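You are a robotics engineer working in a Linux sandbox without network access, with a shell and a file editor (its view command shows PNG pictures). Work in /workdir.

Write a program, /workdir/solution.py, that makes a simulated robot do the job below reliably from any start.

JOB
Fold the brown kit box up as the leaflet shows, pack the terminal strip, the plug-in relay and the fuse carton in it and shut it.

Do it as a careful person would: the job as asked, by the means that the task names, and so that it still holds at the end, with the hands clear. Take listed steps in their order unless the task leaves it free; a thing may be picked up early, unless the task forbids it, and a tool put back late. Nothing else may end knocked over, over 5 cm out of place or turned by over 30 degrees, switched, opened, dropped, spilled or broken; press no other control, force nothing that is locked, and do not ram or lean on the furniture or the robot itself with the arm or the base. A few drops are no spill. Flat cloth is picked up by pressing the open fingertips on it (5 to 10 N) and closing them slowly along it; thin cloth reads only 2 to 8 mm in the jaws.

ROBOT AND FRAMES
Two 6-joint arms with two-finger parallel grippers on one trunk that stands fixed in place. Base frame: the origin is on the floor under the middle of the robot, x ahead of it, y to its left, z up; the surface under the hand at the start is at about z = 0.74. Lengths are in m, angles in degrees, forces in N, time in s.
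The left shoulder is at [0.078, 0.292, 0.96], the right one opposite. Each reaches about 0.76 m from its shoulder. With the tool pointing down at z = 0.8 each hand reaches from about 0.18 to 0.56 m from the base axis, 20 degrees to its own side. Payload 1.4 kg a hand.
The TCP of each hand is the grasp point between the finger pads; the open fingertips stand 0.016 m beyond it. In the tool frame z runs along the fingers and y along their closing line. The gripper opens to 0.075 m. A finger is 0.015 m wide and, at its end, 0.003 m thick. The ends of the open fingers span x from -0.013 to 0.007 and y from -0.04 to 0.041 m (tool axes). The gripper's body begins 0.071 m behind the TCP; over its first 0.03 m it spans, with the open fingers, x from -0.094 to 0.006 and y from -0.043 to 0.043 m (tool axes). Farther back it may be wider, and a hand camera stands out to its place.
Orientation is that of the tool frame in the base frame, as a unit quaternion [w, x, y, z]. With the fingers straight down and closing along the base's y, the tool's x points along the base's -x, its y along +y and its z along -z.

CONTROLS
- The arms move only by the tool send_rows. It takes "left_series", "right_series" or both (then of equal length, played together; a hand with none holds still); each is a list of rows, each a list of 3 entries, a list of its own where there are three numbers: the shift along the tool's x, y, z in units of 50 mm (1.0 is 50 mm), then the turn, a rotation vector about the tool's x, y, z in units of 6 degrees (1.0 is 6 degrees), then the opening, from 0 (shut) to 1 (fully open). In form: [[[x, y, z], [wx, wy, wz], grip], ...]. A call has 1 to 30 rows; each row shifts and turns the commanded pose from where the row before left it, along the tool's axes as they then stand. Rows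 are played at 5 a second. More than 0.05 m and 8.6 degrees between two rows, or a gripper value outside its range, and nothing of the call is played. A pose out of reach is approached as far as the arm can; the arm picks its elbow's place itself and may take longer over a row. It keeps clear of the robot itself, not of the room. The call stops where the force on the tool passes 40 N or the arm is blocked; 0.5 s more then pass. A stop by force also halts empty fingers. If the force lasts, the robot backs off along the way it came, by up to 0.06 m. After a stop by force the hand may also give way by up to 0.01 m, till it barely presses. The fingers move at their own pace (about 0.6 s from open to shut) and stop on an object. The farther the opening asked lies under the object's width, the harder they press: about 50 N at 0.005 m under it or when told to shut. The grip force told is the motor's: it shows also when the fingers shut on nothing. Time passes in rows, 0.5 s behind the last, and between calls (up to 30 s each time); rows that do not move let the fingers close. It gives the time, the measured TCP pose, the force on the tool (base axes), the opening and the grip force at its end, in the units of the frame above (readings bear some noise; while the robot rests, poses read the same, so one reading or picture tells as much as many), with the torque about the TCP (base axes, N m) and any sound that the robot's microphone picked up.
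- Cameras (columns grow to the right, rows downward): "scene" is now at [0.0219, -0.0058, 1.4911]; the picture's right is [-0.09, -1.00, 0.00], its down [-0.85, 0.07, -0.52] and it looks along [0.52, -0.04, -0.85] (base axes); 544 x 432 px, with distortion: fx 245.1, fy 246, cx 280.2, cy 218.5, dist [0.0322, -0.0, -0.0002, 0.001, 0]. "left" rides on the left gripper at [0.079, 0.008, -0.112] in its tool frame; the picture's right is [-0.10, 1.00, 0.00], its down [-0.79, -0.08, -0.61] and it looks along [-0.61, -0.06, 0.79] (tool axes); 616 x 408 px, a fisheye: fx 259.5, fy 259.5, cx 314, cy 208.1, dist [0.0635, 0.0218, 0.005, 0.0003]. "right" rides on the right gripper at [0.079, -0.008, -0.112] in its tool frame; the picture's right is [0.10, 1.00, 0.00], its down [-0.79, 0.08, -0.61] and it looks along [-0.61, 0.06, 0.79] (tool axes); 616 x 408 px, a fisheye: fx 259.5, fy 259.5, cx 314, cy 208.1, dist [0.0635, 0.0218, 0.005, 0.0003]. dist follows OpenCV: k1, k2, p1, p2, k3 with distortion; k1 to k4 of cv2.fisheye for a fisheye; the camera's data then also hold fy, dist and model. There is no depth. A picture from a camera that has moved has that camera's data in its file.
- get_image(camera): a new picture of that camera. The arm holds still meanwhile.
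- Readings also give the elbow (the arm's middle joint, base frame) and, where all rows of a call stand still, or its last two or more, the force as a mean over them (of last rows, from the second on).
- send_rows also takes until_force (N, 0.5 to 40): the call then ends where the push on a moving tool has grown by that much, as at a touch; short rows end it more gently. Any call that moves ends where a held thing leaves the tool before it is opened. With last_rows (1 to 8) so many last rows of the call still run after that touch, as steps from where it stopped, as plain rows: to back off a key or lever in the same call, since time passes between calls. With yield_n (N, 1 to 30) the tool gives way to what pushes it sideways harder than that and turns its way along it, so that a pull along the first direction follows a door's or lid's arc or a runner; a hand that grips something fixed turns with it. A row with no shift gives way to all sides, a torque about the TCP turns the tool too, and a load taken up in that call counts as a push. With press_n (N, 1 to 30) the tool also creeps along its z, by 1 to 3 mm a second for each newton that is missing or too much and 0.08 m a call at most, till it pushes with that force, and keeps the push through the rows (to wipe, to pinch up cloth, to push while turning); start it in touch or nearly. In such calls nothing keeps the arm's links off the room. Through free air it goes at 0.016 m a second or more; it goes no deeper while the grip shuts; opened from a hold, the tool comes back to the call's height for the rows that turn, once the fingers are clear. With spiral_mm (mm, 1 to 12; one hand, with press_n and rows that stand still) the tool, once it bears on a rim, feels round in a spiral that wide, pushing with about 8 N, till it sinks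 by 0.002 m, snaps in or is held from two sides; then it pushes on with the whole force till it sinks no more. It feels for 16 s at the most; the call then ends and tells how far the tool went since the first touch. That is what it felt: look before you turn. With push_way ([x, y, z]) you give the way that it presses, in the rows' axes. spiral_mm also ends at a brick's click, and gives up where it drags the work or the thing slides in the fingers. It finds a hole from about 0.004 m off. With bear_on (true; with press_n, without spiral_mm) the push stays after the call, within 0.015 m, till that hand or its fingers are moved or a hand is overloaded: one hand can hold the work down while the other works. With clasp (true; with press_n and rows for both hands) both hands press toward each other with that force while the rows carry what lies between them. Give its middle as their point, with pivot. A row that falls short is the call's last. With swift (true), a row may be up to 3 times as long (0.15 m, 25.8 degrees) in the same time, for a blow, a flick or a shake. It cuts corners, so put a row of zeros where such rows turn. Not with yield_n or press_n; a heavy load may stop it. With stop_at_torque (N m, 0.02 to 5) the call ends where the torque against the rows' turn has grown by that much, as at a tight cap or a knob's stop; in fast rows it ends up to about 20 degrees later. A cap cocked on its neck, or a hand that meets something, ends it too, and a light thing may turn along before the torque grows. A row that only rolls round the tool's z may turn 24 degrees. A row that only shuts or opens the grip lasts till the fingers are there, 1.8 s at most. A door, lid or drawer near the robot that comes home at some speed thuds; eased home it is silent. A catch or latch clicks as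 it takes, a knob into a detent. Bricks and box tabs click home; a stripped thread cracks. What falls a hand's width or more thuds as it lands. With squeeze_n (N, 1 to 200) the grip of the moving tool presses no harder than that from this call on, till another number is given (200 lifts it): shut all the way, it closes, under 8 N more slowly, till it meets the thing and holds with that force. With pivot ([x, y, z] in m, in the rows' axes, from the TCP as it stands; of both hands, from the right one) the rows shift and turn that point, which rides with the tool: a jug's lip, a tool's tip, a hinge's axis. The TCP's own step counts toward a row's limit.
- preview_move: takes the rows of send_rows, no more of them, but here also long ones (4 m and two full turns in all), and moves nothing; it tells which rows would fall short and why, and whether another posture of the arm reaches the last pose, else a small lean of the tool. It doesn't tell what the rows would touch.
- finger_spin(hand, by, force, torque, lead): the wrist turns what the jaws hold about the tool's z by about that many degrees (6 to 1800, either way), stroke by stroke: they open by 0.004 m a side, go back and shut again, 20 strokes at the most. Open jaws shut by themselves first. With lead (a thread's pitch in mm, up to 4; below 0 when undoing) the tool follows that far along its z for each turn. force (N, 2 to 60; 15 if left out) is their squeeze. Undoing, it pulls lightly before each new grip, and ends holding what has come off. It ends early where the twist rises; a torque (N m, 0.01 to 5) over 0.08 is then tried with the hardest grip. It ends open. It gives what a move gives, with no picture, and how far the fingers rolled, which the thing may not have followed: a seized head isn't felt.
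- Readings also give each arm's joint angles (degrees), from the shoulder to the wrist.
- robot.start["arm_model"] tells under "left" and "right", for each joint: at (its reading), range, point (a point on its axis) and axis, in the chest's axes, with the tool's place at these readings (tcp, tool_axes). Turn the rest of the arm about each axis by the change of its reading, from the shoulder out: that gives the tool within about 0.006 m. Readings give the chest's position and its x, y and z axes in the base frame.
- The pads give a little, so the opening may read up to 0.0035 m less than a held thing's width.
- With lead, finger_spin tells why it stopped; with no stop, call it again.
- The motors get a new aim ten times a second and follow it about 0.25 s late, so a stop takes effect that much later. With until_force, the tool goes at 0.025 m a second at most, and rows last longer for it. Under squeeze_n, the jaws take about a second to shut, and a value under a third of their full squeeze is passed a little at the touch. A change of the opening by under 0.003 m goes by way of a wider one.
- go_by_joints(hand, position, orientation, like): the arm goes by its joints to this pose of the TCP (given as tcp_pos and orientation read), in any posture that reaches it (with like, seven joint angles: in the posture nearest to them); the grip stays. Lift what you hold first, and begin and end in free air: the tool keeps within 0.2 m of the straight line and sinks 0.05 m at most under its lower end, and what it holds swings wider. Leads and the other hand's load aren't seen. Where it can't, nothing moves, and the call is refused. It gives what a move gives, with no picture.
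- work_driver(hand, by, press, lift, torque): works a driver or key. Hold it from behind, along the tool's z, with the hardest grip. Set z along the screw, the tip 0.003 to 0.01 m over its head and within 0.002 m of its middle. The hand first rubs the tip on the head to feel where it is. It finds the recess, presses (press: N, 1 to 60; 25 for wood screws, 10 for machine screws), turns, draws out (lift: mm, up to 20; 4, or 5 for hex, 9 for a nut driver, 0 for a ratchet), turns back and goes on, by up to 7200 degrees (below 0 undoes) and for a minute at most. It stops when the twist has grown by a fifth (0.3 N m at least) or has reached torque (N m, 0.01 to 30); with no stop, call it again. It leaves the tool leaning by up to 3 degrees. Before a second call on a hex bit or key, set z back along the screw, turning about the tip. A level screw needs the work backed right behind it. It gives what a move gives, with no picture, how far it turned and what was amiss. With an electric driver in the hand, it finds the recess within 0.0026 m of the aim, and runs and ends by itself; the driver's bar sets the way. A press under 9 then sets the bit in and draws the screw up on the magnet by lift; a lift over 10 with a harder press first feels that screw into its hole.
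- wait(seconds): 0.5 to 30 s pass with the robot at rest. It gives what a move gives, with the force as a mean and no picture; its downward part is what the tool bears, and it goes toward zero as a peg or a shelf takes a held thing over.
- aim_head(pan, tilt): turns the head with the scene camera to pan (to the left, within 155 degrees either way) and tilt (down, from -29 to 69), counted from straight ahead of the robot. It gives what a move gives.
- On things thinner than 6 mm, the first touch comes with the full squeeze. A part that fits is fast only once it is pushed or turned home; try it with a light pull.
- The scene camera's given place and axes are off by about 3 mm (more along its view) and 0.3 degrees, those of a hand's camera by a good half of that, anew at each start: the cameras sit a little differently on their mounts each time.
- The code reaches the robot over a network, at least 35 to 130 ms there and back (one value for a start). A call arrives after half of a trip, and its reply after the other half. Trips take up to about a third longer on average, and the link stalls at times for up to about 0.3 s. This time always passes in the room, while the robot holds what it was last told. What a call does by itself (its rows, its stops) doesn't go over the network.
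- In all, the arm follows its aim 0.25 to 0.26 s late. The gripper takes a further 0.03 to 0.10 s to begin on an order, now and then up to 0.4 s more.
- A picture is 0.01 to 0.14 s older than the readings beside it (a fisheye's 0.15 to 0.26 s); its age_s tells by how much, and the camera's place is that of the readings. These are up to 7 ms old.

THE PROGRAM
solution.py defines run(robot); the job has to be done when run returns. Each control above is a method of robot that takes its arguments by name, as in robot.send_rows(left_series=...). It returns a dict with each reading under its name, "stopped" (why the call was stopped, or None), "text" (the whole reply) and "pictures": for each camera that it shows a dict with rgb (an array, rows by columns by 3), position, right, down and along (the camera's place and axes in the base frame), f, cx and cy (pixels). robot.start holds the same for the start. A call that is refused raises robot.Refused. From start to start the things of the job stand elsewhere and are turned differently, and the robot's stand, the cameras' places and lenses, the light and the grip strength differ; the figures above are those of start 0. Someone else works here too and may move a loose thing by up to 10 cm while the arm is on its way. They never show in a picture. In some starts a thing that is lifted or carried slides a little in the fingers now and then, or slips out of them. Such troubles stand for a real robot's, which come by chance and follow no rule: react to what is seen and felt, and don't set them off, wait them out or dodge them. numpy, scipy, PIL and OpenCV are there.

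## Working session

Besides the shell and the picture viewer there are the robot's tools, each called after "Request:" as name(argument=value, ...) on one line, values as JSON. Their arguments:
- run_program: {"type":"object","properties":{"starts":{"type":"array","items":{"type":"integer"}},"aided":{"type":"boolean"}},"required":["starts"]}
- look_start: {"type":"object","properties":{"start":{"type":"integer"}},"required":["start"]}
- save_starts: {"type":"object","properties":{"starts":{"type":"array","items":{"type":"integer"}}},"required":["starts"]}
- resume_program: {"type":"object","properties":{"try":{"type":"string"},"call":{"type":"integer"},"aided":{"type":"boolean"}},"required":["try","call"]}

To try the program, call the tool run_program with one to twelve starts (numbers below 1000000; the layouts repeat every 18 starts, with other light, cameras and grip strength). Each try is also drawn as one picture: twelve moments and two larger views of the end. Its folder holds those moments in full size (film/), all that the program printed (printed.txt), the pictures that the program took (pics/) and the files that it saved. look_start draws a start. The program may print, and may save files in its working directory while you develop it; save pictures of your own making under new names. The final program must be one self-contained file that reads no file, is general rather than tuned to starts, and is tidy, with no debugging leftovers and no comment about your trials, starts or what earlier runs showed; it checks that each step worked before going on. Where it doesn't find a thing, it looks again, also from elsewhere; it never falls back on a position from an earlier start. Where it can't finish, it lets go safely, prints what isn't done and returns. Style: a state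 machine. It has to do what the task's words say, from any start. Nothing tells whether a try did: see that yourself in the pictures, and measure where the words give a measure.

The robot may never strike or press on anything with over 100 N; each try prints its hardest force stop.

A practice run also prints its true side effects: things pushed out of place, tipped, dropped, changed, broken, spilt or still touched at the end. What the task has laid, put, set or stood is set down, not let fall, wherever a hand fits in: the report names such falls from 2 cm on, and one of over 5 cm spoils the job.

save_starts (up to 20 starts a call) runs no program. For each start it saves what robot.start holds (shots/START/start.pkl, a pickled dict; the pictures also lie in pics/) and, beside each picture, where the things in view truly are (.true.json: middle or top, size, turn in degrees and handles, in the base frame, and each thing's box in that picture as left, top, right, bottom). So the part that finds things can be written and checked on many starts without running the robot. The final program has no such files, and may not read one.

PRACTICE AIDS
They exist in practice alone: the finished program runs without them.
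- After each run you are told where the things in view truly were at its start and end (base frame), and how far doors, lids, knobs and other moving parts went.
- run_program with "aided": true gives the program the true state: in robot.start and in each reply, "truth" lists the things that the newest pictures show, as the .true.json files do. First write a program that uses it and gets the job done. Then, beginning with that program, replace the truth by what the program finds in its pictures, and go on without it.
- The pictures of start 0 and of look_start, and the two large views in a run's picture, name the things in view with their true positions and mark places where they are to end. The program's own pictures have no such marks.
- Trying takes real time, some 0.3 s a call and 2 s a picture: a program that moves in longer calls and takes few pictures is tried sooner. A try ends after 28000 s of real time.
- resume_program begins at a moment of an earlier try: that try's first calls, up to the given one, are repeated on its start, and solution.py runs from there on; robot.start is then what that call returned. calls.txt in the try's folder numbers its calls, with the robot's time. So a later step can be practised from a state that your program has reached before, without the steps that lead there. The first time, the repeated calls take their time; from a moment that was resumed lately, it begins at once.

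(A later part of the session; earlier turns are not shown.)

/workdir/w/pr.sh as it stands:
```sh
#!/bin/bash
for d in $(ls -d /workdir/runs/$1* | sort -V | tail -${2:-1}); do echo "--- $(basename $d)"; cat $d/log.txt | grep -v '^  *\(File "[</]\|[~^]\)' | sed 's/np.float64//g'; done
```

```bash
cd /workdir && cat src/fold.py
```

```text
# ---------------------------------------------------------------- folding the blank

LEAST_BITE = 11.0  # how high an edge has to stand for the jaws to take it
FRONT_CREASES = ("front", "top", "inner")
FRONT_HOME = dict(front=89.5, top=80, inner=99)
FRONT_STAGES = [(0, 0, 0), (0, 16, 0), (20, 20, 3), (36, 18, 7), (52, 19, 3), (52, 35, 30), (52, 53, 58), (52, 20, 78), (30, 28, 80), (10, 30, 80)]
FRONT_GUESSES = [FRONT_HOME] + [dict(zip(FRONT_CREASES, angles)) for a, b in zip(FRONT_STAGES, FRONT_STAGES[1:]) for angles in np.linspace(a, b, 6)]


def peak_for(rest):
    """How far a crease has to be bent for it to spring back to an angle."""
    return (rest + 5.4) / 0.63


def rest_after(peak):
    return 0.63 * peak - 5.4


def inner_crease(front, top):
    """Where the inner wall's crease lies (x, z), counted from the front wall's crease."""
    return np.array([-48.1 * cosd(front) - 6.7 * cosd(front + top), 48.1 * sind(front) + 6.7 * sind(front + top)])


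class Folder:
    """The folds that turn the blank into a tray with a creased lid."""

    def __init__(self, bench):
        self.bench, self.rig, self.world = bench, bench.rig, bench.world
        self.fore, self.aft = bench.fore, bench.aft

    def prise(self, hand, hinge, length, angle, leans=None):
        """Lift a flat panel's edge: one finger pins the card inside the crease, the other draws the edge in as the hand leans."""
        go, rig = self.bench.go, self.rig
        edge, height = length * cosd(angle), length * sind(angle)
        x = 70 - edge
        squeeze = 11 if leans or height > 4 else 13
        leans = leans or ((5, 13, 20, 26, 31) if height > 4 else (4, 10, 16, 21))

        def key(lean, gap, push=2, share=0.0):
            pose, _, load = hinge.inner(min(x, gap + 2 - edge), CARD, lean, gap, push, -23)
            return pose, 0.0 if push else gap, load * [1, 1, 1, 1, 1 - 2 * share, 1]

        go(hand, hinge.inner(x - 2, height + 28, -4, FULL_GAP))
        self.bench.look(hand)
        go(hand, hinge.inner(x + 1, 9, -4, FULL_GAP), pace=8)
        rig.settle(hand)
        go(hand, hinge.inner(x, 2, -4, FULL_GAP), key(-4, FULL_GAP, 0, 0.2), pace=3)
        rig.arms[hand].gap = 0.0
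        go(hand, key(-3, 68, share=0.2), rest=3, squeeze_n=squeeze)
        span = rig.gap(hand)
        for i, lean in enumerate(leans):
            before = rig.gap(hand)
            go(hand, key(lean, span), pace=2, squeeze_n=squeeze - (0.5 * (i + 1) if i else 0))
            if rig.gap(hand) < before - 10:
                break
        rig.arms[hand].gap = rig.gap(hand)
        go(hand, hinge.inner(x, CARD, lean / 2, FULL_GAP, 0, -23), hinge.inner(x, CARD, 0, FULL_GAP),
           hinge.inner(x - 3, 60, -4, FULL_GAP), pace=12)
        return 2 * lean

    def take_edge(self, hand, hinge, length, angle, crease=(0, 0)):
        """Put the jaws round a raised edge. Gives the hand's lean and the depth of the bite."""
        lean = np.clip(angle - 33, -20, -4)
        height = crease[1] + length * sind(angle)
        depth = min(height / cosd(lean), 0.55 * length)
        x = crease[0] - length * cosd(angle) - 1.4 * sind(angle) - depth * sind(lean)
        z = max(height - depth * cosd(lean) - 1, 0)
        gap = min(FULL_GAP, (depth * cosd(angle - lean) + CARD) / sind(angle - lean) + 18)
        down = -3 if z < 1 else 0
        self.bench.go(hand, hinge.outer(x - 8, height + 24, lean, gap))
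        self.bench.look(hand)
        self.bench.go(hand, hinge.outer(x - 8, z + 4, lean, gap), pace=8)
        self.rig.settle(hand)
        self.bench.go(hand, hinge.outer(x - 7, z, lean, gap, 0, down), hinge.outer(x, z, lean, gap - 14, 0, down), pace=4, squeeze_n=50)
        return lean, depth

    @staticmethod
    def bite(hinge, length, grip, angle, down=2, push=0, crease=(0, 0)):
        """The key at which the jaws hold a panel's edge at an angle."""
        lean, depth = max(grip[0], angle - 90), grip[1]
        x = crease[0] - length * cosd(angle) - 1.4 * sind(angle) - depth * sind(lean)
        z = crease[1] + 0.4 + length * sind(angle) - 1.4 * cosd(angle) - depth * cosd(lean)
        gap = min(FULL_GAP, (depth * cosd(angle - lean) + CARD) / sind(angle - lean))
        return with_gap(hinge.outer(x, max(z, 0), lean, gap, push, -down), max(gap - 6, 0))

    def clamp(self, hand, hinge, length, angle, peak, drag=0.0):
        """Bend a panel over in the jaws, as far as their bite allows. On the way the box is pushed off, to make room for the hand."""
        grip = self.take_edge(hand, hinge, length, angle)
        depth = grip[1]
        peak = peak if depth > 16.5 else min(peak, 110, 30 + 4.5 * depth)
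        drag = drag * X * (peak > 120)
        way = [*np.arange(angle + 5, peak, 8), peak]
        self.bench.go(hand, *[moved(self.bite(hinge, length, grip, a), drag * np.clip((a - 85) / 40, 0, 1)) for a in way], pace=6, rest=1)
        self.world.x[BOX] += drag
        self.rig.wait(15 if peak > 120 else 3)
        back = 0.63 * peak
        self.bench.go(hand, *[self.bite(hinge, length, grip, a, 1) for a in np.linspace(peak, back, 7)[1:]], pace=9)
        lean, x = max(grip[0], back - 90), -(length - depth) * cosd(back) - 12 - depth * max(cosd(back), 0)
        self.bench.go(hand, hinge.outer(x, length * sind(back) - depth, lean, 45), hinge.outer(x, length + 25, lean, 45), pace=12)
        return peak

    def stroke(self, hand, hinge, length, angle, peak):
        """Bend a standing panel over with one finger, while the other pins the card inside the crease."""
        x = min(length + 7, 68 - length * cosd(angle))

        def key(a):
            lean = -2 + 35 * np.clip((a - angle) / max(85 - angle, 40), 0, 1)
            face = np.arange(0, length + 0.1, 0.25)[:, None] * [-cosd(a), sind(a)] + 1.4 * np.array([-sind(a), 1 - cosd(a)])
            face -= [x, CARD + 3 * sind(lean)]
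            span = (face @ [-cosd(lean), sind(lean)])[face @ [sind(lean), cosd(lean)] >= 0].max()
            return hinge.inner(x, CARD, lean, min(FULL_GAP, span - 1.5 * (a - angle) / (peak - angle)), 3 * min(1, (a - angle) / 40), -21)

        go = self.bench.go
        go(hand, hinge.inner(x, length * sind(angle) + 22, -2, FULL_GAP))
        self.bench.look(hand)
        go(hand, hinge.inner(x, 9, -2, FULL_GAP), pace=12)
        self.rig.settle(hand)
        go(hand, hinge.inner(x, 2, -2, FULL_GAP), hinge.inner(x, CARD, -2, FULL_GAP, 0, -21), pace=3)
        go(hand, *map(key, np.linspace(angle, peak, 12)), pace=1, rest=2, squeeze_n=200)
        self.rig.wait(15)
        go(hand, hinge.inner(x, CARD, 20, FULL_GAP, 0, -13), hinge.inner(x, CARD, 5, FULL_GAP), hinge.inner(x, length + 25, 0, FULL_GAP), pace=8)
        return peak

    def raise_pair(self, hand, kind, crease, length, goal, least):
        """Stand up the side walls or the lid's wings: the far one, then the near one."""
        bench, world = self.bench, self.world
        for s in (-1, 1):
            name, peak = (kind, s * bench.near), peak_for(goal)
            hinge = lambda tilt: Hinge(bench, (s * crease[0], crease[1]), -s * A, bench.own[hand], tilt)
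            lookout = Lookout((-25 * s, -60 if kind == "side" else 210, 90))
            for _ in attempts(12, f"a {kind} does not stay up"):
                angle = world.angle(name)
                if angle > least:
                    break
                if s > 0 or angle < 40:
                    bench.take_station(bench.outer_x if s > 0 else FAR_X)
                with bench.checked(hand, lookout, sweep(name, 0, 104)):
                    if length * sind(angle) < LEAST_BITE:
                        bent = self.prise(hand, hinge(0), length, angle)
                    elif s > 0 and angle > 62:
                        bent = self.stroke(hand, hinge(16), length, angle, peak + 2.5)
                    else:
                        bent = self.clamp(hand, hinge(20), length, angle, 122 if s > 0 else peak, (s < 0) * max(CLAMP_X - world.x[0], 0))
                    if kind == "side" and bent > 130:
                        for end in ("front ear", "back ear"):
                            world.expect((end, name[1]), -13, 3)
                if world.angle(name) > 78:
                    peak = min(peak + (goal - world.angle(name)) / 0.63, peak_for(goal) + 10)
        bench.stand_by(hand)

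    def sides(self):
        self.raise_pair(self.fore, "side", (SIDE_U, -30), 48, 88.5, 84)

    def wings(self):
        self.raise_pair(self.aft, "wing", (WING_U, 220), 40, 92.5, 88.5)

    def ear_name(self, s, end):
        return "front ear" if end < 0 else "back ear", s * self.bench.near

    def ear(self, hand, s, end, peak):
        """Take an ear between the jaws from above and swing it round its upright crease."""
        bench, name = self.bench, self.ear_name(s, end)
        angle, out = self.world.angle(name), 38 / np.tan(np.radians(self.world.angle(("side", name[1]))))
        first, back = max(25 if s > 0 else 0, angle), rest_after(peak) + 2
        way = lambda a: np.array([-s * sind(a), end * cosd(a)])

        def key(a, gap, z=31, out=0.0, turned=None, push=0.0):
            place = np.array([s * (SIDE_U + out), end * EAR_V]) + (42 if s < 0 else 32) * way(a)
            return bench.key((*place, z), (0, 0), -s * way(a if turned is None else turned), gap, force=(*(push * way(a + 90)), 0))

        bench.go(hand, key(angle, 36, 72, out, first))
        bench.look(hand)
        bench.go(hand, key(angle, 36, 31, out, first), pace=15)
        bench.go(hand, key(first, 0, 31, out / 2), rest=2, squeeze_n=50)
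        bench.go(hand, *[key(a, 0, push=0.8 * a / peak) for a in [*np.arange(first + 15, peak - 5, 15), peak]], pace=10)
        self.rig.wait(15)
        bench.go(hand, *[key(a, 0) for a in np.linspace(peak, back, 4)[1:]], pace=12)
        bench.go(hand, key(back, 30), rest=1)
        bench.go(hand, key(back, 30, 75))

    def ears(self, end, peak, least):
        """Fold in the two ears at the front (-1) or the back (1), while the other hand holds the box."""
        bench, world = self.bench, self.world
        hand, other = (self.fore, self.aft)[::-end]
        lookout = Lookout((0, -130, 90), 0) if end < 0 else Lookout((0, 75, 90))
        todo = [s for s in (-1, 1) if world.angle(self.ear_name(s, end)) < least]
        if not todo:
            return
        bench.take_station(MIDDLE_X if world.angle(("wing", bench.near)) < 45 else CLAMP_X)
        bench.go(hand, bench.standby(hand, end * 210, 30))
        locked = self.pitch() > 255
        if locked:
            hold = Hold(bench, other, (0, -77, 50), -42 * V, A, 13)
        else:
            hold = Hold(bench, other, (0, -end * 108, CARD), 28 * bench.own[other], A, 18)
        for s in todo:
            name = self.ear_name(s, end)
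            searches = [sweep(name, -21, 112)] + ([] if locked else [sweep(("side", name[1]), 66, 96)])
            for attempt in attempts(4, "an ear does not stay in"):
                with bench.checked(hand, lookout, *searches):
                    self.ear(hand, s, end, peak + 2 * attempt)
                if world.angle(name) >= least - 5 * attempt:
                    break
        bench.go(hand, bench.standby(hand))
        hold.lift()
        bench.stand_by(other)

    def pitch(self):
        """The inner wall's angle to the floor."""
        return sum(map(self.world.angle, FRONT_CREASES))

    def hold_floor(self):
        return Hold(self.bench, self.aft, (20, 60, CARD), 38 * V, A, 19)

    def raise_front(self):
        """Draw the front wall upright by the inner wall's edge."""
        bench, world, hand = self.bench, self.world, self.fore
        hold, hinge, pitch = self.hold_floor(), Hinge(bench, (14, -WALL_V), V, A), self.pitch()
        grip = self.take_edge(hand, hinge, 46.2, pitch, inner_crease(world.angle("front"), world.angle("top")))
        key = lambda front, p, push, down=0: self.bite(hinge, 46.2, grip, p, down, push, inner_crease(front, 0.7 * (p - front)))
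        for pull, stages in ((2, [(2, pitch + 8, 0, 1), (6, pitch + 18, 0, 1), (14, 45, 0.5), (24, 58, 1)]),
                             (3, [(38, 70, 1.8), (54, 82, 2.8), (68, 92, 3.6)]), (4, [(80, 102, 4.2), (91, 113, 4.8, 1)])):
            hold.brace(-pull)
            bench.go(hand, *[key(*stage) for stage in stages if stage[1] > pitch and stage[0] > world.angle("front") - 6], pace=7)
        self.rig.wait(30)
        hold.brace(-3)
        last = key(55, 72, 0)
        bench.go(hand, key(80, 97, 4), key(68, 85, 2), last, pace=9)
        bench.go(hand, with_gap(last, 40), rest=1)
        bench.go(hand, (shifted(last[0], 40 * Z), 40, NO_LOAD))
        hold.lift()

    def roll_front(self):
        """Roll the inner wall over the ears and bring it home."""
        bench, world, hand = self.bench, self.world, self.fore
        hold, hinge = self.hold_floor(), Hinge(bench, (12, -WALL_V), V, A)

        def on_inner(front, p, lean, push, down, off=0):
            """The inner finger on the inner wall's back."""
            x, z = (inner_crease(front, min(0.65 * (p - front), 100)) + [0, 1.4] + 33 * np.array([-cosd(p), sind(p)])
                    - (1.4 + off) * np.array([sind(p), cosd(p)]))
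            return hinge.inner(x, z, lean, 50 if p < 165 else (x + 1.4 + 35 * cosd(front)) / cosd(lean), push, -down)

        def on_front(angle, off=0):
            """The outer finger on the front wall."""
            return hinge.outer(-38 * cosd(angle) - 1.4 - off, 38 * sind(angle), -40, np.interp(angle, (55, 85), (64, 42)), angle / 70 * (not off))

        front, pitch = world.angle("front"), self.pitch()
        curled = pitch - front > 60
        near = on_front(front, 14) if curled else on_inner(front, pitch, -40, 0, 0, 18)
        bench.go(hand, moved(near, 40 * Z - 30 * world.box()[:3, 1]), near, squeeze_n=50)
        bench.look(hand)
        hold.brace(-2)
        if curled:
            bench.go(hand, on_front(front, 2), *map(on_front, np.linspace(front, 88, 5)), pace=6, rest=1)
            pitch += 88 - front - 15
        else:
            bench.go(hand, on_inner(front, pitch, -40, 0, 0, 3), on_inner(front + 8, pitch + 12, -40, 0.6, 0), pace=6)
        for stages in ([(70, 100, -40, 1.2, 0), (78, 120, -40, 1.6, 1)], [(81, 145, -40, 1.6, 2.5), (84, 165, -36, 1.3, 4.5), (86, 180, -26, 1, 6)],
                       [(87, 195, -14, 0.5, 8), (87, 210, -5, 0, 8)], [(88, 225, 2, 0, 8), (89, 240, 8, 0, 6)]):
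            bench.go(hand, *[on_inner(*stage) for stage in stages if stage[1] > pitch + 15], pace=6, rest=1)
        self.lock_front(hinge)
        hold.lift()

    def lock_front(self, hinge):
        """With both walls in the jaws, rock the hand. Leaning out lifts the tabs over the floor, leaning in sinks them into their slots."""
        bench, hand = self.bench, self.fore
        key = lambda lean, gap, down: with_gap(hinge.inner(gap * cosd(lean) - 1.4 - 31 * max(sind(lean), 0), 19, lean, gap, 0, -down), 0)
        bench.go(hand, key(12, 21, 3), pace=6, rest=4, squeeze_n=25)
        for _ in range(3):
            bench.go(hand, key(-5, 9, 3), pace=4, rest=2)
            bench.go(hand, key(18, 18, 12), pace=4, rest=2)
            if self.rig.clicks >= 2:
                break
        bench.go(hand, with_gap(key(10, 14, 0), 22))
        bench.go(hand, hinge.inner(20, 19, 0, 36), rest=2)
        locked = self.rig.clicks >= 2
        bench.go(hand, *([] if locked else [hinge.inner(45, 50, 0, 75)]), hinge.inner(20, 100, 0, 36 if locked else 75))

    def front(self):
        """Raise the front wall and roll it over the ears, until it stays and both of its tabs have clicked."""
        bench, world = self.bench, self.world
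        for _ in attempts(9, "the front wall does not stay rolled over"):
            if self.pitch() > 255:
                break
            bench.take_station(MIDDLE_X)
            flat = self.pitch() < 11 and world.angle("front") < 6
            with bench.checked(self.fore, Lookout((0, -140, 90 if flat else 125), 0), FRONT_GUESSES):
                if flat:
                    self.prise(self.fore, Hinge(bench, (18, 3 - INNER_V), V, A), 49.2, self.pitch(), (5, 13, 20, 26, 32, 38))
                elif world.angle("front") < 35 and self.pitch() < 80:
                    self.raise_front()
                else:
                    self.roll_front()
        for name, angle in [*FRONT_HOME.items(), *product(product(("side", "front ear"), (1, -1)), [89.5])]:
            world.expect(name, angle)
        bench.stand_by()
        for weight in (14, 20, 24):
            if self.rig.clicks < 2:
                FrontHold(bench, weight).leave()
                bench.stand_by(self.fore)

    def flap(self):
        bench, hinge = self.bench, Hinge(self.bench, (10, FLAP_V), -V, A)
        for _ in attempts(8, "the flap does not stay up"):
            angle = self.world.angle("flap")
            if angle > 46:
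                break
            bench.take_station(CLAMP_X)
            with bench.checked(self.aft, Lookout((0, 270, 90), 0), sweep("flap", 0, 72)):
                if 39 * sind(angle) < LEAST_BITE:
                    self.prise(self.aft, hinge, 39, angle)
                else:
                    self.clamp(self.aft, hinge, 39, angle, 98)
        bench.stand_by(self.aft)
```

```bash
cd /workdir && cat src/close.py src/job.py
```

```text
# ---------------------------------------------------------------- raising the back wall and shutting the lid

LID_LOOKOUT = Lookout((20, -155, 140), sideways=True)
LID_SHUT = [dict(back=88, lid=lid, flap=85) for lid in range(78, 97, 2)]
LID_AJAR = [dict(back=back, lid=lid, flap=54) for back, lid in product(range(36, 92, 5), range(0, 76, 5))]


def lid_point(back, lid, along, out=0.0, flap=None, along_flap=0.0):
    """A point (v, z) on or off the outer face of the lid, or of its flap."""
    pitch = back + lid
    point = np.array([WALL_V, 1.4]) + 48.2 * heading(back) + along * heading(pitch)
    if flap is not None:
        pitch += flap
        point += along_flap * heading(pitch)
    return point + (1.4 + out) * heading(pitch - 90)


class Closer:
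    """The folds of the back wall and the lid."""

    def __init__(self, bench):
        self.bench, self.rig, self.world = bench, bench.rig, bench.world
        self.fore, self.aft = bench.fore, bench.aft

    def pitch(self):
        """The lid's angle to the floor: 180 when it is shut."""
        return self.world.angle("back") + self.world.angle("lid")

    def touch(self, a, point, pitch, lean, force=(0, 0)):
        """The key for shut fingertips against a face that runs through a point (v, z) at a pitch."""
        normal = heading(pitch - 90)
        v, z = point + 3 * normal * abs(normal @ [-cosd(lean), sind(lean)])
        return self.bench.key((a, v, z - 3 * sind(lean)), (0, lean), A, force=(0, *force))

    def on_lid(self, back, lid, along, push=0.0, out=0.0, forward=0.0):
        """The key for the aft hand on the lid's outer face."""
        pitch = back + lid
        lean = np.clip(50 + (110 - pitch) / 8, 46, 56)
        return self.touch(25, lid_point(back, lid, along, out), pitch, lean, push * heading(pitch + 90) - [forward, 0])

    def scoop(self):
        """Scoop up the lid by its flap and swing it over, till the back wall stands against its ears."""
        bench, hand, flap = self.bench, self.aft, self.world.angle("flap")
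        hold = FrontHold(bench)

        def key(pitch, out=0.0):
            point = lid_point(0.57 * pitch, 0.43 * pitch, 153, out, flap, 14 + pitch / 30 if pitch else 12)
            return self.touch(25, point, pitch + flap, 56 - pitch / 10, 0.7 * min(pitch / 40, 1) * heading(pitch + 105))

        bench.go(hand, bench.key((25, 345, 70), 30 * V, A))
        bench.look(hand)
        bench.go(hand, bench.key((25, 316, 9), 56 * V, A))
        self.rig.settle(hand)
        bench.go(hand, key(0, 2), *map(key, range(4, 53, 8)), pace=12)
        hold.brace(0.5)
        bench.go(hand, *map(key, range(60, 111, 10)), pace=14)
        self.rig.wait(15)
        bench.go(hand, *map(key, range(100, 49, -10)), key(44, 14), self.on_lid(34, 14, 215, out=50), pace=25)
        hold.leave()

    def back_wall(self):
        for _ in attempts(4, "the back wall does not come up"):
            if self.world.angle("back") > 25:
                break
            self.bench.take_station(CLAMP_X)
            with self.bench.checked(self.fore, LID_LOOKOUT, sweep("back", 0, 70, 2)):
                self.scoop()

    def swing_over(self):
        """Push the back wall upright and the lid over, till the wings are in the box. The aft hand stays on the lid."""
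        bench, hand = self.bench, self.aft
        back, lid = self.world.angle("back"), self.world.angle("lid")
        hold = FrontHold(bench) if back + lid < 100 else None
        bench.go(hand, self.on_lid(back, lid, 215, out=50), self.on_lid(back, lid, 150, out=50), self.on_lid(back, lid, 40, out=40))
        self.rig.settle(hand)
        stages = [(back + 12, lid + 1, 0.8), (62, 4, 1.4), (78, 7, 2), (90, 12, 2.6)]
        bench.go(hand, self.on_lid(back, lid, 32, out=3), *[self.on_lid(min(b, 90), max(l, lid), 32, push) for b, l, push in stages if b >= back + 12], pace=6)
        if hold:
            hold.brace(1)
        bench.go(hand, self.on_lid(90, max(46, lid), 32, 3.2, forward=0.5), self.on_lid(90, max(56, lid), 32, 3.8, forward=1), pace=3)
        self.rig.wait(8)
        if hold:
            hold.leave()
        self.world.expect("back", 90.5, 0.5)
        bench.go(self.fore, bench.key((10, -160, 150), -20 * V, A))
        bench.gauge(self.fore, LID_LOOKOUT._replace(tip=(50, -150, 120)), sweep("lid", 10, 76, 2))
        if self.world.angle("lid") < 40:
            raise Setback("the wings do not go into the box")

    def tuck(self):
        """The fore hand bends the flap in over the front wall, and the aft hand presses the lid down behind it."""
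        bench, rig, fore, aft = self.bench, self.rig, self.fore, self.aft
        top = lambda lid, push=1, out=0: self.touch(10, lid_point(90, lid, 128, out), 90 + lid, -20, (0, -push))
        shove = lambda v, z, push=0.0, lift=0.0: bench.key((10, v, z), -9 * V, A, force=(0, push, lift))
        press = lambda lid, push, forward=0: self.on_lid(90, lid, 62, push, forward=forward)
        lid = self.world.angle("lid")
        bench.go(fore, bench.key((10, -110, 185), -20 * V, A), top(lid, 0, 16))
        rig.settle(fore)
        bench.go(fore, *map(top, np.linspace(lid, 75, 5)), pace=7)
        bench.go(aft, self.on_lid(90, 73, 62, out=10), pace=8)
        rig.settle(aft)
        bench.go(aft, press(72, 2.4), pace=3)
        bench.go(fore, top(72, 0, 16), shove(-115, 105), shove(-112, 62))
        rig.settle(fore)
        self.world.expect("lid", 73, 3)
        bench.find_again(fore)
        bench.go_both({fore: [shove(-99, 62), shove(-72, 62, 4.2, 0.5)], aft: [press(72, 2.6), press(70, 3.4, 1)]}, pace=2.5, rest=1)
        push = bench.insist(fore, lambda push: shove(-72, 62, push, 0.5), Y, 4.2, 0.2, 7, 1.5)
        bench.go_both({fore: [shove(-72, 56, push, 1.5)], aft: [press(81, 7, 1)]}, pace=1, rest=1)
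        weight = bench.insist(aft, lambda push: press(83, push, 1), -Z, 7, 0.7, 22, 1.0)
        if bench.lag(aft, -Z) > 3:
            raise Setback("the flap does not go in")
        bench.go_both({fore: [shove(-73, 60), shove(-76, 90), shove(-110, 120)], aft: [press(84, min(weight, 7))]}, pace=6)

    def press_flush(self):
        """With one finger on the front wall as a stop, the other presses the lid level with it."""
        bench, hand = self.bench, self.fore
        key = lambda z, push=0: bench.key((10, -78, z), -8 * V, A, 16, -V, -push * Z)
        bench.go(hand, key(85))
        self.rig.settle(hand)
        bench.go(hand, key(66), key(58, 3), key(51, 10), pace=3, rest=2)
        self.rig.wait(5)
        if self.rig.arms[self.aft].load[:3].any():
            off = self.on_lid(90, 88, 62)
            bench.go(self.aft, off, moved(off, -70 * off[0][:3, 2]))
        bench.go(hand, key(52), key(70), key(110), pace=8)

    def shut(self):
        """Shut the lid, and see that it stays shut with the hands off the box."""
        for _ in attempts(4, "the lid does not stay shut"):
            if self.pitch() > 177:
                break
            with self.bench.checked(self.fore, LID_LOOKOUT, LID_SHUT + LID_AJAR):
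                if self.pitch() < 165:
                    self.swing_over()
                    self.tuck()
                self.press_flush()
                self.bench.stand_by()
                self.rig.wait(10)


# ---------------------------------------------------------------- the job

class Job:
    """The state machine. Each state does its step, checks it and names the next state. After a setback the hands
    withdraw, the box is found again, and the state is entered anew."""

    STEPS = {"survey": "finding the box and the parts", "clear": "clearing the work area", "sides": "raising the sides",
             "ears": "folding the ears in", "front": "raising and locking the front wall", "lid_creases": "creasing the wings and the flap",
             "back_wall": "raising the back wall", "pack": "packing the parts", "shut": "shutting the lid"}

    def __init__(self, robot):
        self.rig = Rig(robot)
        self.world = self.rig.world
        self.bench = self.folder = self.packer = self.closer = None

    def find_box(self, turns):
        """Find the box with the head camera. Gives the picture."""
        rig, world = self.rig, self.world
        for pan, tilt in ((0, 60), (15, 54), (-15, 66)):
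            rig.note(rig.robot.aim_head(pan=pan, tilt=tilt))
            picture = rig.picture("scene")
            place, match = rig.top_view("scene", picture, 0, 5).find_box(world.box(), world.angles(), turns)
            if match > 0.4:
                world.reset(BOX, place, [6, 6, 4])
                world.track("scene", picture, rig.reply, (6, 4, 3, 3))
                return picture
        raise Setback("the box is nowhere to be seen")

    def survey(self):
        """Find the blank, the parts and the free table, and let each hand learn its errors from the blank."""
        rig, world = self.rig, self.world
        rig.retire(*HANDS)
        picture = self.find_box(range(0, 360, 5))
        tops, view = rig.top_view("scene", picture, PART_HEIGHT, 2.5), rig.top_view("scene", picture, 0, 5)
        parts = {name: tops.find_part(name) for name in PART_SIZE}
        loose = distance_to_blank(world.box(), view.places) < 15
        for part in parts.values():
            if part.fit:
                loose |= np.linalg.norm(view.places - part.place, axis=-1) < 65
        self.bench = bench = Bench(rig, Table(view, loose))
        self.folder, self.packer, self.closer = Folder(bench), Packer(bench, parts), Closer(bench)
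        for hand, v in ((bench.fore, -30), (bench.aft, 150)):
            for twist, height in ((0, 170), (40, 110), (-40, 110)):
                rig.travel(hand, rig.vantage(hand, apply(world.box(), (0, v, 0))[:2], height, twist))
                if world.track(hand, rig.picture(hand), rig.reply, (32, 24, 16, 12, 8, 5, 3, 3)) < 0.5:
                    raise Setback("a hand's camera does not find the blank")
            rig.retire(hand)
        return "clear"

    def clear(self):
        self.packer.clear()
        return "sides"

    def sides(self):
        self.folder.sides()
        return "ears"

    def ears(self):
        self.folder.ears(-1, 146, 70)
        self.folder.ears(1, 158, 80)
        return "front"

    def front(self):
        self.folder.front()
        return "lid_creases"

    def lid_creases(self):
        """The wings and the flap are creased while the lid still lies on the table."""
        self.folder.wings()
        self.folder.flap()
        self.folder.ears(1, 160, 87)
        return "back_wall"

    def back_wall(self):
        self.closer.back_wall()
        return "pack"

    def pack(self):
        self.packer.pack()
        return "shut"

    def shut(self):
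        self.closer.shut()
        return "done"

    def recover(self, state):
        """Find the box again, and measure the creases that the state was working on."""
        if state != "survey":
            self.find_box(range(-40, 41, 4))
            self.bench.reassess()

    def run(self, state="survey"):
        setbacks, upset = Counter(), False
        while state != "done":
            try:
                if upset:
                    self.recover(state)
                state, upset = getattr(self, state)(), False
            except (Setback, self.rig.robot.Refused) as trouble:
                setbacks[state] += 1
                upset = True
                print(f"Setback while {self.STEPS[state]}: {trouble}")
                self.rig.withdraw()
                if setbacks[state] > 6:
                    left = list(self.STEPS)[list(self.STEPS).index(state):]
                    print("Not done:", "; ".join(self.STEPS[step] for step in left))
                    return
        self.rig.retire(*HANDS)
        print("The box is folded, packed and shut.")


def run(robot):
    Job(robot).run()
```

```bash
cd /workdir && cat src/dev.py; cat ex/a2.py ex/c1.py; cat w/seq.py | head -40
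```

```text
# ---- development helpers (not part of the final program)
import pickle, time, base64, zlib, traceback
np.set_printoptions(suppress=True, linewidth=200, precision=1)
TN = {"front": "front wall", "top": "wall top", "inner": "inner wall", "back": "back wall", "lid": "lid", "flap": "lid flap"}
for s_, w_ in ((1, "right"), (-1, "left")):
    TN.update({("side", s_): w_ + " side", ("front ear", s_): w_ + " front ear", ("back ear", s_): w_ + " back ear", ("wing", s_): w_ + " lid wing"})
SH = {n: (n if isinstance(n, str) else ''.join(w[0] for w in n[0].split()) + ('+' if n[1] > 0 else '-')) for n in TN}
FIX = False
D = type("D", (), dict(gauge=None, job=None, state=None, n=0, t=0, truth=None, pics=0, data=None, told={}, checks={}, samples=[], out=None, t0=time.time()))
_print = print


def print(*a):
    if D.out is None: D.out = open("log.txt", "w")
    _print(*a, file=D.out); D.out.flush()
    if str(a[0]).startswith(("Setback", "Not done", "The ", "Trace")): _print(f"#{D.n}", *a)


class Spy:
    def __init__(self, robot):
        self.r, self.start, self.Refused = robot, robot.start, robot.Refused

    def __getattr__(self, name):
        def call(**k):
            out = getattr(self.r, name)(**k)
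            D.n += 1; D.t = out.get("time", D.t)
            if name == "get_image":
                D.pics += 1; D.truth = out.get("truth"); D.data = out["pictures"][k["camera"]]
            if out.get("stopped"): print("   !! call", D.n, "stopped", out["stopped"])
            if out.get("heard"): print("   !! call", D.n, "heard", out["heard"])
            if "out of reach" in out.get("text", ""): print("   !! call", D.n, [l for l in out["text"].split("\n") if "out of reach" in l][0][:220])
            return out
        return call


def true_state():
    T = {t["name"]: t for t in D.truth or []}
    return T.get("brown kit box"), {n: T["brown kit box " + m]["now"] for n, m in TN.items() if "brown kit box " + m in T}, T


def compare(world):
    b, a, _ = true_state()
    if not b: return f"box {world.x[BOX]} " + ' '.join(f"{SH[n]} {v:.0f}" for n, v in world.angles().items() if abs(v - D.told.get(n, 0)) > 1.5 and not D.told.update({n: v}))
    e = world.x[BOX] - [b["centre"][0] * 1000, b["centre"][1] * 1000, b["yaw"]]; e[2] = wrap(e[2])
    out = f"box {b['centre'][0] * 1000:.0f},{b['centre'][1] * 1000:.0f},{b['yaw']:.0f} err {e}"
    for n, v in a.items():
        if abs(v - D.told.get(n, 0)) > 1.5 or abs(v - world.angle(n)) > 2.5:
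            out += f" {SH[n]} {v:.0f}({world.angle(n) - v:+.0f}){'!!' if abs(v - world.angle(n)) > 5 else ''}"; D.told[n] = v
    return out


def where(label, *hands):
    b = D.job.bench; rig = b.rig; B = rig.world.box()
    for h in hands:
        tip = rig.arms[h].load[3:] if rig.arms[h].load[3:].any() else TIP
        at = apply(inverse(B) @ rig.tool(h), tip) * b.mirror; aim = apply(inverse(B) @ rig.arms[h].aim, tip) * b.mirror
        print(f"  #{D.n} {label} {h[0]} tip", at, "off", at - aim, "gap", round(rig.gap(h), 1), "q", np.round(rig.joints(h)).astype(int))


def snap(cam, label=""):
    D.job.rig.robot.get_image(camera=cam); b, a, _ = true_state()
    print(f"  #{D.n} snap {label} p{D.pics}", b and (b["centre"][:2], b["yaw"]), {SH[n]: round(v) for n, v in a.items() if abs(v - D.told.get(n, 0)) > 1.5})
    D.told.update(a)


def checkpoint():
    j = D.job; rig = j.rig
    if not j.bench: return
    D.checks[D.n] = pickle.dumps(dict(n=D.n, state=D.state, x=j.world.x, cov=j.world.cov, arms={h: a.__dict__ for h, a in rig.arms.items()}, clicks=rig.clicks, told=D.told,
                                      parts={n: tuple(p) for n, p in j.packer.parts.items()}, near=j.bench.near))
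    D.checks["table"] = j.bench.table.__dict__
    D.checks["start"] = dict({k: v for k, v in rig.robot.start.items() if k not in ("pictures", "truth")},
                             pictures={h: dict(rig.robot.start["pictures"][h], rgb=np.zeros((9, 9, 3), np.uint8)) for h in HANDS})
    pickle.dump(D.checks, open("checks.pkl", "wb"))


def brief(a):
    if isinstance(a, (float, np.floating)): return f"{a:.0f}"
    if isinstance(a, np.ndarray): return str(np.round(a)) if a.size < 4 else ''
    if isinstance(a, dict): return ','.join(SH.get(k, k) for k in a)
    return str(a) if isinstance(a, (str, int, tuple)) else ''


def watch(cls, name, before=None, after=None):
    f = getattr(cls, name)

    def g(self, *a, **k):
        if before: before(self, name, a, k)
        try: return f(self, *a, **k)
        finally:
            if after: after(self, name, a, k)
    setattr(cls, name, g)


def enter(self, name, a, k):
    if isinstance(self, Job): D.state = name
    checkpoint(); print(f"{'==' if isinstance(self, Job) else '>'} #{D.n} t{D.t:.0f} r{time.time() - D.t0:.0f} {name}", *map(brief, a))


def remember(self, name, a, k):
    D.before = (self.world.x.copy(), self.world.cov.copy())


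def looked(self, name, a, k):
    w = self.world
    D.samples.append(dict(name=name, a=a, k=k, x=D.before[0], cov=D.before[1], after=w.x.copy(), n=D.n, pic=D.pics, truth=D.truth, near=self.near,
                          data={k: v for k, v in D.data.items() if k != "rgb"}, reply={k: v for k, v in self.rig.reply.items() if k not in ("pictures", "truth", "text")}))
    if D.gauge is None: print(f"  #{D.n} p{D.pics} {name} {a[0][0]} {D.share:.2f}", compare(w))


def gauged(self, name, a, k):
    w = self.world; views = D.samples[D.gauge:]; D.gauge = None
    if views: views[-1].update(gauge=a, views=len(views), result=w.x.copy())
    print(f"  #{D.n} p{D.pics} gauge {a[0][0]} {D.share:.2f}", compare(w))
    if FIX:
        for n, v in true_state()[1].items():
            if abs(v - w.angle(n)) > FIX: w.expect(n, v, 0.5); print("   FIXED", SH[n])


def sighted(self, name, a, k):
    part = a[1] if name == "sight" else a[0]; p = self.parts[part]; t = true_state()[2].get(part)
    print(f"  #{D.n} p{D.pics} {name} {part} fit {p.fit:.2f}", p.place, p.yaw, *([f"true {np.array(t['centre']) * 1000} {t['yaw']} tilt {t['tilt']}"] if t else []))


_track = World.track


def track(self, *a, **k):
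    D.share = _track(self, *a, **k)
    if D.state == "survey" or a[0] == "scene": print(f"  #{D.n} p{D.pics} track {a[0]} {D.share:.2f}", compare(self))
    return D.share


World.track = track
D.calls = []
_note = Rig.note


def note(self, reply):
    _note(self, reply)
    T = {t["name"]: t for t in reply.get("truth") or []}
    import sys
    f, names = sys._getframe(1), []
    while f and len(names) < 4:
        names += [f.f_code.co_name] * (f.f_code.co_name not in ("g", "play", "<lambda>", "go", "go_both")); f = f.f_back
    rec = dict(n=D.n, t=D.t, where=names, box=self.world.box(), near=D.job.bench and D.job.bench.near,
               true={SH[n]: T["brown kit box " + m]["now"] for n, m in TN.items() if "brown kit box " + m in T}, tbox=T.get("brown kit box"), stop=reply.get("stopped"), heard=reply.get("heard"))
    for h, a in self.arms.items():
        rec[h] = dict(aim=a.aim, load=a.load, gapcmd=a.gap, way=a.way.copy(), drag=a.drag.copy(), tool=self.tool(h), gap=self.gap(h), force=reply[h + "_force"],
                      grip=reply[h + "_gripper_force"], q=self.joints(h), qaim=self.joints_for(h, a.aim), qcmd=self.world.chains[h].solve(a.command)[0])
    D.calls.append(rec)


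Rig.note = note
for n_ in list(Job.STEPS) + ["recover"]: watch(Job, n_, enter if n_ != "recover" else None)
for c_, names_ in ((Folder, "prise clamp stroke ear raise_front roll_front"), (Bench, "shift"), (Packer, "take park insert"),
                   (Closer, "scoop swing_over tuck press_flush")):
    for n_ in names_.split(): watch(c_, n_, enter)
for n_ in ("look", "find_again"): watch(Bench, n_, remember, looked)
watch(Bench, "gauge", lambda self, *a: setattr(D, "gauge", len(D.samples)), gauged)
for n_ in ("sight", "search"): watch(Packer, n_, None, sighted)


def begin(robot):
    spy = Spy(robot)
    if "RESUME" not in globals():
        D.job = Job(spy); return "survey"
    c, table, spy.start = pickle.loads(zlib.decompress(base64.b64decode(RESUME))); c = pickle.loads(c)
    D.job = j = Job(spy); D.n, D.told, D.state = c["n"], c["told"], c["state"]
    j.world.x, j.world.cov, j.rig.clicks = c["x"], c["cov"], c["clicks"]
    for h, a in c["arms"].items(): j.rig.arms[h].__dict__.update(a)
    t = Table.__new__(Table); t.__dict__.update(table); j.bench = b = Bench(j.rig, t)
    j.folder, j.packer, j.closer = Folder(b), Packer(b, {n: Sighting(*p) for n, p in c["parts"].items()}), Closer(b)
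    j.rig.reply = robot.start if "left_tcp_pos" in robot.start else spy.wait(seconds=0.5)
    return c["state"]


def stop_at(name):
    setattr(Job, name, lambda self: (enter(self, name, (), {}), "done")[1])


def main(job, state):
    job.run(state)


def run(robot):
    try:
        state = begin(robot); main(D.job, state)
    except Exception:
        print(traceback.format_exc()[-1200:])
    for s in D.samples:
        if "gauge" in s: s["gauge"] = (s["gauge"][0], None, *s["gauge"][2:])
    pickle.dump(D.samples, open("samples.pkl", "wb")); pickle.dump(D.calls, open("calls.pkl", "wb"))
    print(f"end #{D.n} t{D.t:.0f} r{time.time() - D.t0:.0f} cpu {time.process_time():.0f}")
FIX=8
FIX=8
def main(job,state):
    f=job.folder;f.roll_front();snap("left")
# compact sequence of skills with the true angles after each: seq.py RUN [from to]
import sys,glob,re
for d in sorted(glob.glob('/workdir/runs/'+sys.argv[1]+'*')):
    a,b=(int(sys.argv[2]),int(sys.argv[3])) if len(sys.argv)>3 else (0,1e9)
    out=[];n=0
    for l in open(d+'/log.txt'):
        m=re.search(r'#(\d+)|call (\d+)',l)
        if m: n=int(m[1] or m[2])
        if not a<=n<=b: continue
        w=l.split()
        if l.startswith('=='): out.append(f'\n[{w[4]} {n}]')
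        elif l.startswith('>'): out.append(f'| {w[4]}{n}' if w[4]!='shift' else '| sh')
        elif ' gauge ' in l: out.append(re.sub(r' (-?\d+)\(([+-]\d+)\)!*',lambda m:m[1]+(f'({m[2]})' if abs(int(m[2]))>3 else ''),re.sub(r'.*?\]','',l.strip())).strip())
        elif 'stopped' in l and 'call' in l: out.append('STOP' if 'force' in l else 'stop')
        elif 'heard' in l: out.append('click'*l.count('click') or 'thud')
        elif l.startswith('Setback') and 'stopped in row' not in l: out.append('SB:'+l.split(':',1)[1].strip()[:22])
    print(d.split('/')[-1],' '.join(out))
```

```bash
cd /workdir && python3 w/calls.py 069 500 530; w/pr.sh 069 | tail -30
```

```text
#500 __init_<hold_fl r [23,64,-1] off[3,4,-6] g0/39 F[-1,-1,13] front=52 top=18 s+=88 fe+=87 be+=95 s-=87 fe-=87 be-=94  
#501 roll_fr<main l [10,-144,74] off[-2,-1,1] g50/0 F[-0,-0,2]   
#502 settle<look l [13,-144,73] off[1,-1,-0] g50/0 F[0,-1,-0]   
#503 settle<look l [11,-142,73] off[-1,1,0] g50/0 F[1,0,0]   
#504 settle<look l [11,-142,73] off[-1,0,0] g50/0 F[-2,-1,-1]   
#505 settle<look l [15,-142,74] off[3,1,1] g50/0 F[-1,-0,0]   
#508 brace<roll_fr r [22,63,-1] off[3,4,-6] g0/39 F[2,1,13]   
#509 roll_fr<main l [11,-110,85] off[-1,2,2] g50/0 F[-2,-2,-1] front=64  
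#510 roll_fr<main l [13,-73,88] off[1,1,2] g50/1 F[-1,-1,1] front=84 top=24 inner=3 fe+=89 fe-=89  
#511 roll_fr<main l [12,-46,56] off[0,0,1] g43/0 F[1,-2,4] front=90 top=71 inner=12  
#512 roll_fr<main l [13,-49,36] off[1,-1,-0] g36/0 F[2,-1,8] top=98 inner=26 s+=90 s-=90  
#513 roll_fr<main l [12,-58,23] off[0,0,2] g24/3 F[1,-1,6] inner=60  
#514 lock_fr<roll_fr l [13,-60,24] off[1,8,4] g22/25 F[3,-4,6] top=92 inner=67 fe+=92 fe-=92  
#515 lock_fr<roll_fr l [10,-70,26] off[-2,4,7] g14/25 F[-0,0,6] top=77 inner=92 fe+=90 fe-=90  
#516 lock_fr<roll_fr l [12,-65,23] off[0,11,3] g19/26 F[2,-3,14] top=73 inner=96 fe+=92 fe-=92  
#517 lock_fr<roll_fr l [11,-71,24] off[-1,3,5] g10/26 F[-2,3,4] top=71 inner=108 fe+=90 fe-=90  
#518 lock_fr<roll_fr l [12,-68,19] off[0,7,-1] g14/28 F[1,-5,11] top=81 inner=100 click, click 
#519 lock_fr<roll_fr l [12,-73,20] off[-0,2,1] g22/0 F[-1,1,-0] inner=98  
#520 lock_fr<roll_fr l [12,-61,20] off[-0,1,1] g36/0 F[-2,1,-0]   
#521 lock_fr<roll_fr l [14,-64,101] off[2,-3,1] g36/0 F[2,-0,-1]   
#522 lift<roll_fr r [18,57,95] off[-2,-2,1] g0/39 F[1,1,-1]   
--- 069_start25
> #494 t0 r1200 roll_front
  #497 p1 look r 0.82 box 363,51,180 err [ 9.   3.2 -0. ] inner 1(+4)
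  #507 p2 look l 0.85 box 363,51,180 err [8.6 2.6 0. ] inner 1(+3)
   !! call 518 heard click, click
  #523 snap  p3 ([0.364, 0.051], 180.0) {'front': 90, 'top': 81, 'inner': 98, 'fe+': 90, 'fe-': 90}
end #523 t879 r1289 cpu 3
```

```bash
cd /workdir && python3 w/seq.py 068 0 560 | cut -c1-900
```

```text
068_start18 
[survey 0] 
[clear 24] | take24 | park40 | take55 | park70 | take81 | park96 
[sides 112] | sh | sh | prise141 s-7 | prise162 s-13 | prise179 s-16 | sh | clamp213 s-38 | clamp235 s-88 fe--12 | sh | prise270 s+9 | prise294 s+12 | prise315 STOP  
[sides 344] | clamp344 STOP  
[sides 369] | clamp369 stop s+20 | sh | clamp407 s+70 | stroke423 s+85 fe+-5(-8) 
[ears 441] | sh | ear469 fe-87 | ear488 fe+87 | ear517 be-94 | ear535 be+95 
[front 556] | prise556
068_start20 
[survey 0] 
[clear 24] | take24 | park41 | take57 | park73 | take91 | park110 
[sides 128] | sh | prise145 s-7 | prise163 s-11 | prise183 s-9 | prise204 s-13 | sh | prise240 s-17 | clamp260 s-52 | clamp277 s-88 fe--13 | prise295 s+8 be--13 | prise317 s+24 | clamp341 s+71 | stroke361 s+88 fe+-16 be+-16 
[ears 382] | sh | ear404 fe-87 | ear421 fe+87 | ear454 be-93 | ear471 be+94 
[front 490] | prise490 top15(-4) inner-2 | raise_front510 front52 top16 inner5 | roll_front546
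068_start21 
[survey 0] 
[clear 24] | take24 | park42 | take55 | park73 | take88 | park102 | take115 | park130 
[sides 144] | sh SB:the box is not where i  
[sides 173] | sh | sh | prise202  | sh | prise241 s-5 | prise259 s-10 | prise277  | sh | prise309 s-12 | prise329  | sh | clamp366 s-44 | clamp384 s-88 fe--11 | prise401 s+7 be--12 | prise421 s+23 | clamp439 s+71 | stroke457 s+85 fe+-5(-8) be+-4(-8) | stroke473 s+90 fe+-22(+8) be+-22(+8) 
[ears 489] | sh | ear512 fe-87 | ear532 fe+87
068_start23 
[survey 0] 
[clear 24] | take24 | park45 | take57 | park73 | take87 | park109 
[sides 125] | sh | sh | prise157 s-2 | prise179 s-6 | prise196  | prise216  | prise236 s-8 | sh | prise269 s-10 | prise289  | prise312 s-12 | sh | clamp346 s-45 | clamp366 s-88 fe--12 | prise383 STOP  
[sides 415] | prise415 s+12 | prise437  | prise456  | sh | prise492  | prise514 STOP  
[sides 544] | prise544
068_start24 
[survey 0] 
[clear 24] | take24 | park40 
[sides 52] | sh SB:the box is not where i  
[sides 78] | sh | prise92  | prise112 s-8 | prise135 s-11 | prise154 s-13 | sh | clamp182 s-45 | clamp203 s-88 fe--13 | prise226 s+10 be--13 | prise247 STOP  
[sides 275] | prise275 s+18 | clamp300 s+14 | sh | clamp339  | sh | clamp377  | sh | clamp416  | sh | clamp455 s+42 | sh | clamp494 stop s+71 | stroke517 s+87 fe+-11 
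[ears 535] | sh
068_start25 
[survey 0] 
[clear 24] | take24 | park38 | take54 | park74 
[sides 88] | sh | prise102  | prise121 s-9 | prise141  | prise165 s-13 | sh | clamp198 s-44 | clamp220 s-87 fe--11 | prise234 s+10 be--11 | prise256 s+24 | clamp278 s+69 | stroke296 s+87 fe+-12 be+-12 
[ears 315] | sh | ear341 fe-87 | ear361 fe+88 | ear393 be-94 | ear413 be+95 
[front 432] | prise432 top15 | raise_front455 front52 top18 inner1(+4) | roll_front494 top53 inner58(+6) | sh | roll_front548
068_start27 
[survey 0] 
[clear 24] | take24 | park41 | take59 | park81 
[sides 102] | sh | sh | prise133 s-9 | prise154  | prise176 s-15 | sh | clamp210 s-51 | clamp230 s-87 fe--11 | sh | prise264 s+10 | prise282 s+19 | clamp305 s+53 | clamp322 s+70 | stroke341 s+87 fe+-10 
[ears 358] | sh | ear386 fe-87 | ear403 fe+88 | ear432 be-94 | ear452 be+95 
[front 472] | prise472 top15 | prise493 top17(-6) inner-1(+6) fe-74(+13) | raise_front518 stop front23(+4) top28(-12) inner1(+5) s-85 fe-82(-8) | raise_front556
068_start28 
[survey 0] 
[clear 24] | take24 | park41 
[sides 57] | sh | sh | prise86 s-10 | prise109 STOP  
[sides 139] | prise139 s-12 | prise159  | sh | prise199 s-14 | clamp221 s-44 | clamp242 s-88 fe--13 | prise260 s+6 | prise282  | prise303 s+23 | clamp326 s+70 fe--10 | stroke347 s+88 fe+-13 be+-13 fe--9 
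[ears 368] | sh | ear399 fe-87 | ear416 fe+87 | ear449 be-93 | ear469 be+95 
[front 490] | prise490 top4 | prise514 top13(+6) inner4(-8) fe-77(+10) | raise_front537 stop
068_start29 
[survey 0] 
[clear 24] | take24 | park39 | take52 | park68 
[sides 80] | sh | prise94 s-4 | prise114 s-8 | prise135  | prise155 s-10 | prise173 s-12 | sh | prise206  | sh | prise240 s-14 | clamp258 s-48 | clamp272 s-88 fe--13 | prise287 s+6 | prise307 s+8 | prise328 s+10 | sh | prise360  | prise381 s+12 | prise401 s+18 | sh | clamp434 s+30 | clamp452 s+70 | stroke469 s+85 fe+-6(-6) 
[ears 489] | sh | ear513 fe-87 | ear533 fe+87
068_start30 
[survey 0] 
[clear 24] | take24 | park39 | take51 | park67 | take79 | park105 
[sides 119] | sh | sh | prise145 s-9 | prise162  | prise176 s-21 | clamp197 s-84 fe--1(-12) | prise217 s+10 be--1(-8) | prise239 s+14 | prise257 s+20 | clamp278 s+71 | stroke293 s+87 fe+-11 be+-11 
[ears 310] | sh | ear335 fe-87 | ear352 fe+87 | ear383 be-94 | ear403 be+95 
[front 421] | prise421 top10 fe-85 | prise441 fe-80(+8) | raise_front461 front52 top14(+4) inner4 s-82 fe-87 | roll_front489 front90 top75 inner104(-11) fe+90 s-88(-4) fe-90 clickclick 
[lid_creases 536] | sh | prise550
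068_start32 
[survey 0] 
[clear 24] | take24 | park39 | take53 | park73 | take84 | park96 
[sides 109] | sh | sh | prise140 s-9 | prise164 s-21 | clamp186 s-88 fe--13 | prise206 s+5 be--13 | prise228 s+12 | prise244 STOP  
[sides 272] | prise272 s+21 | clamp296 STOP  
[sides 323] | clamp323 s+62 | sh | stroke356 s+86 fe+-8(-5) 
[ears 375] | sh | ear398 fe-87 | ear417 fe+87 | ear444 be-90 | ear463 be+95 
[front 481] | prise481  | prise502 top4 | prise520 top8 fe-78(+10) | prise539 top20 | raise_front560
068_start35 
[survey 0] 
[clear 24] | take24 | park40 | take55 | park71 | take86 | park109 
[sides 123] | sh SB:a pose is out of reach  
[sides 150] | sh | prise166 s+2 | prise186 s+6 | prise206 s+9 | sh | prise239 s+12 | prise260  | prise278  | sh | prise314 s+17 | clamp335 s+40(+5) | clamp353 s+88 fe+-13 | sh | prise386  | prise406 s-10 | prise430 s-25 | clamp455 s-72 | stroke476 s-84 fe-1(-14) | stroke498 s-94 fe--38(+25) 
[ears 519] | sh | ear549
```

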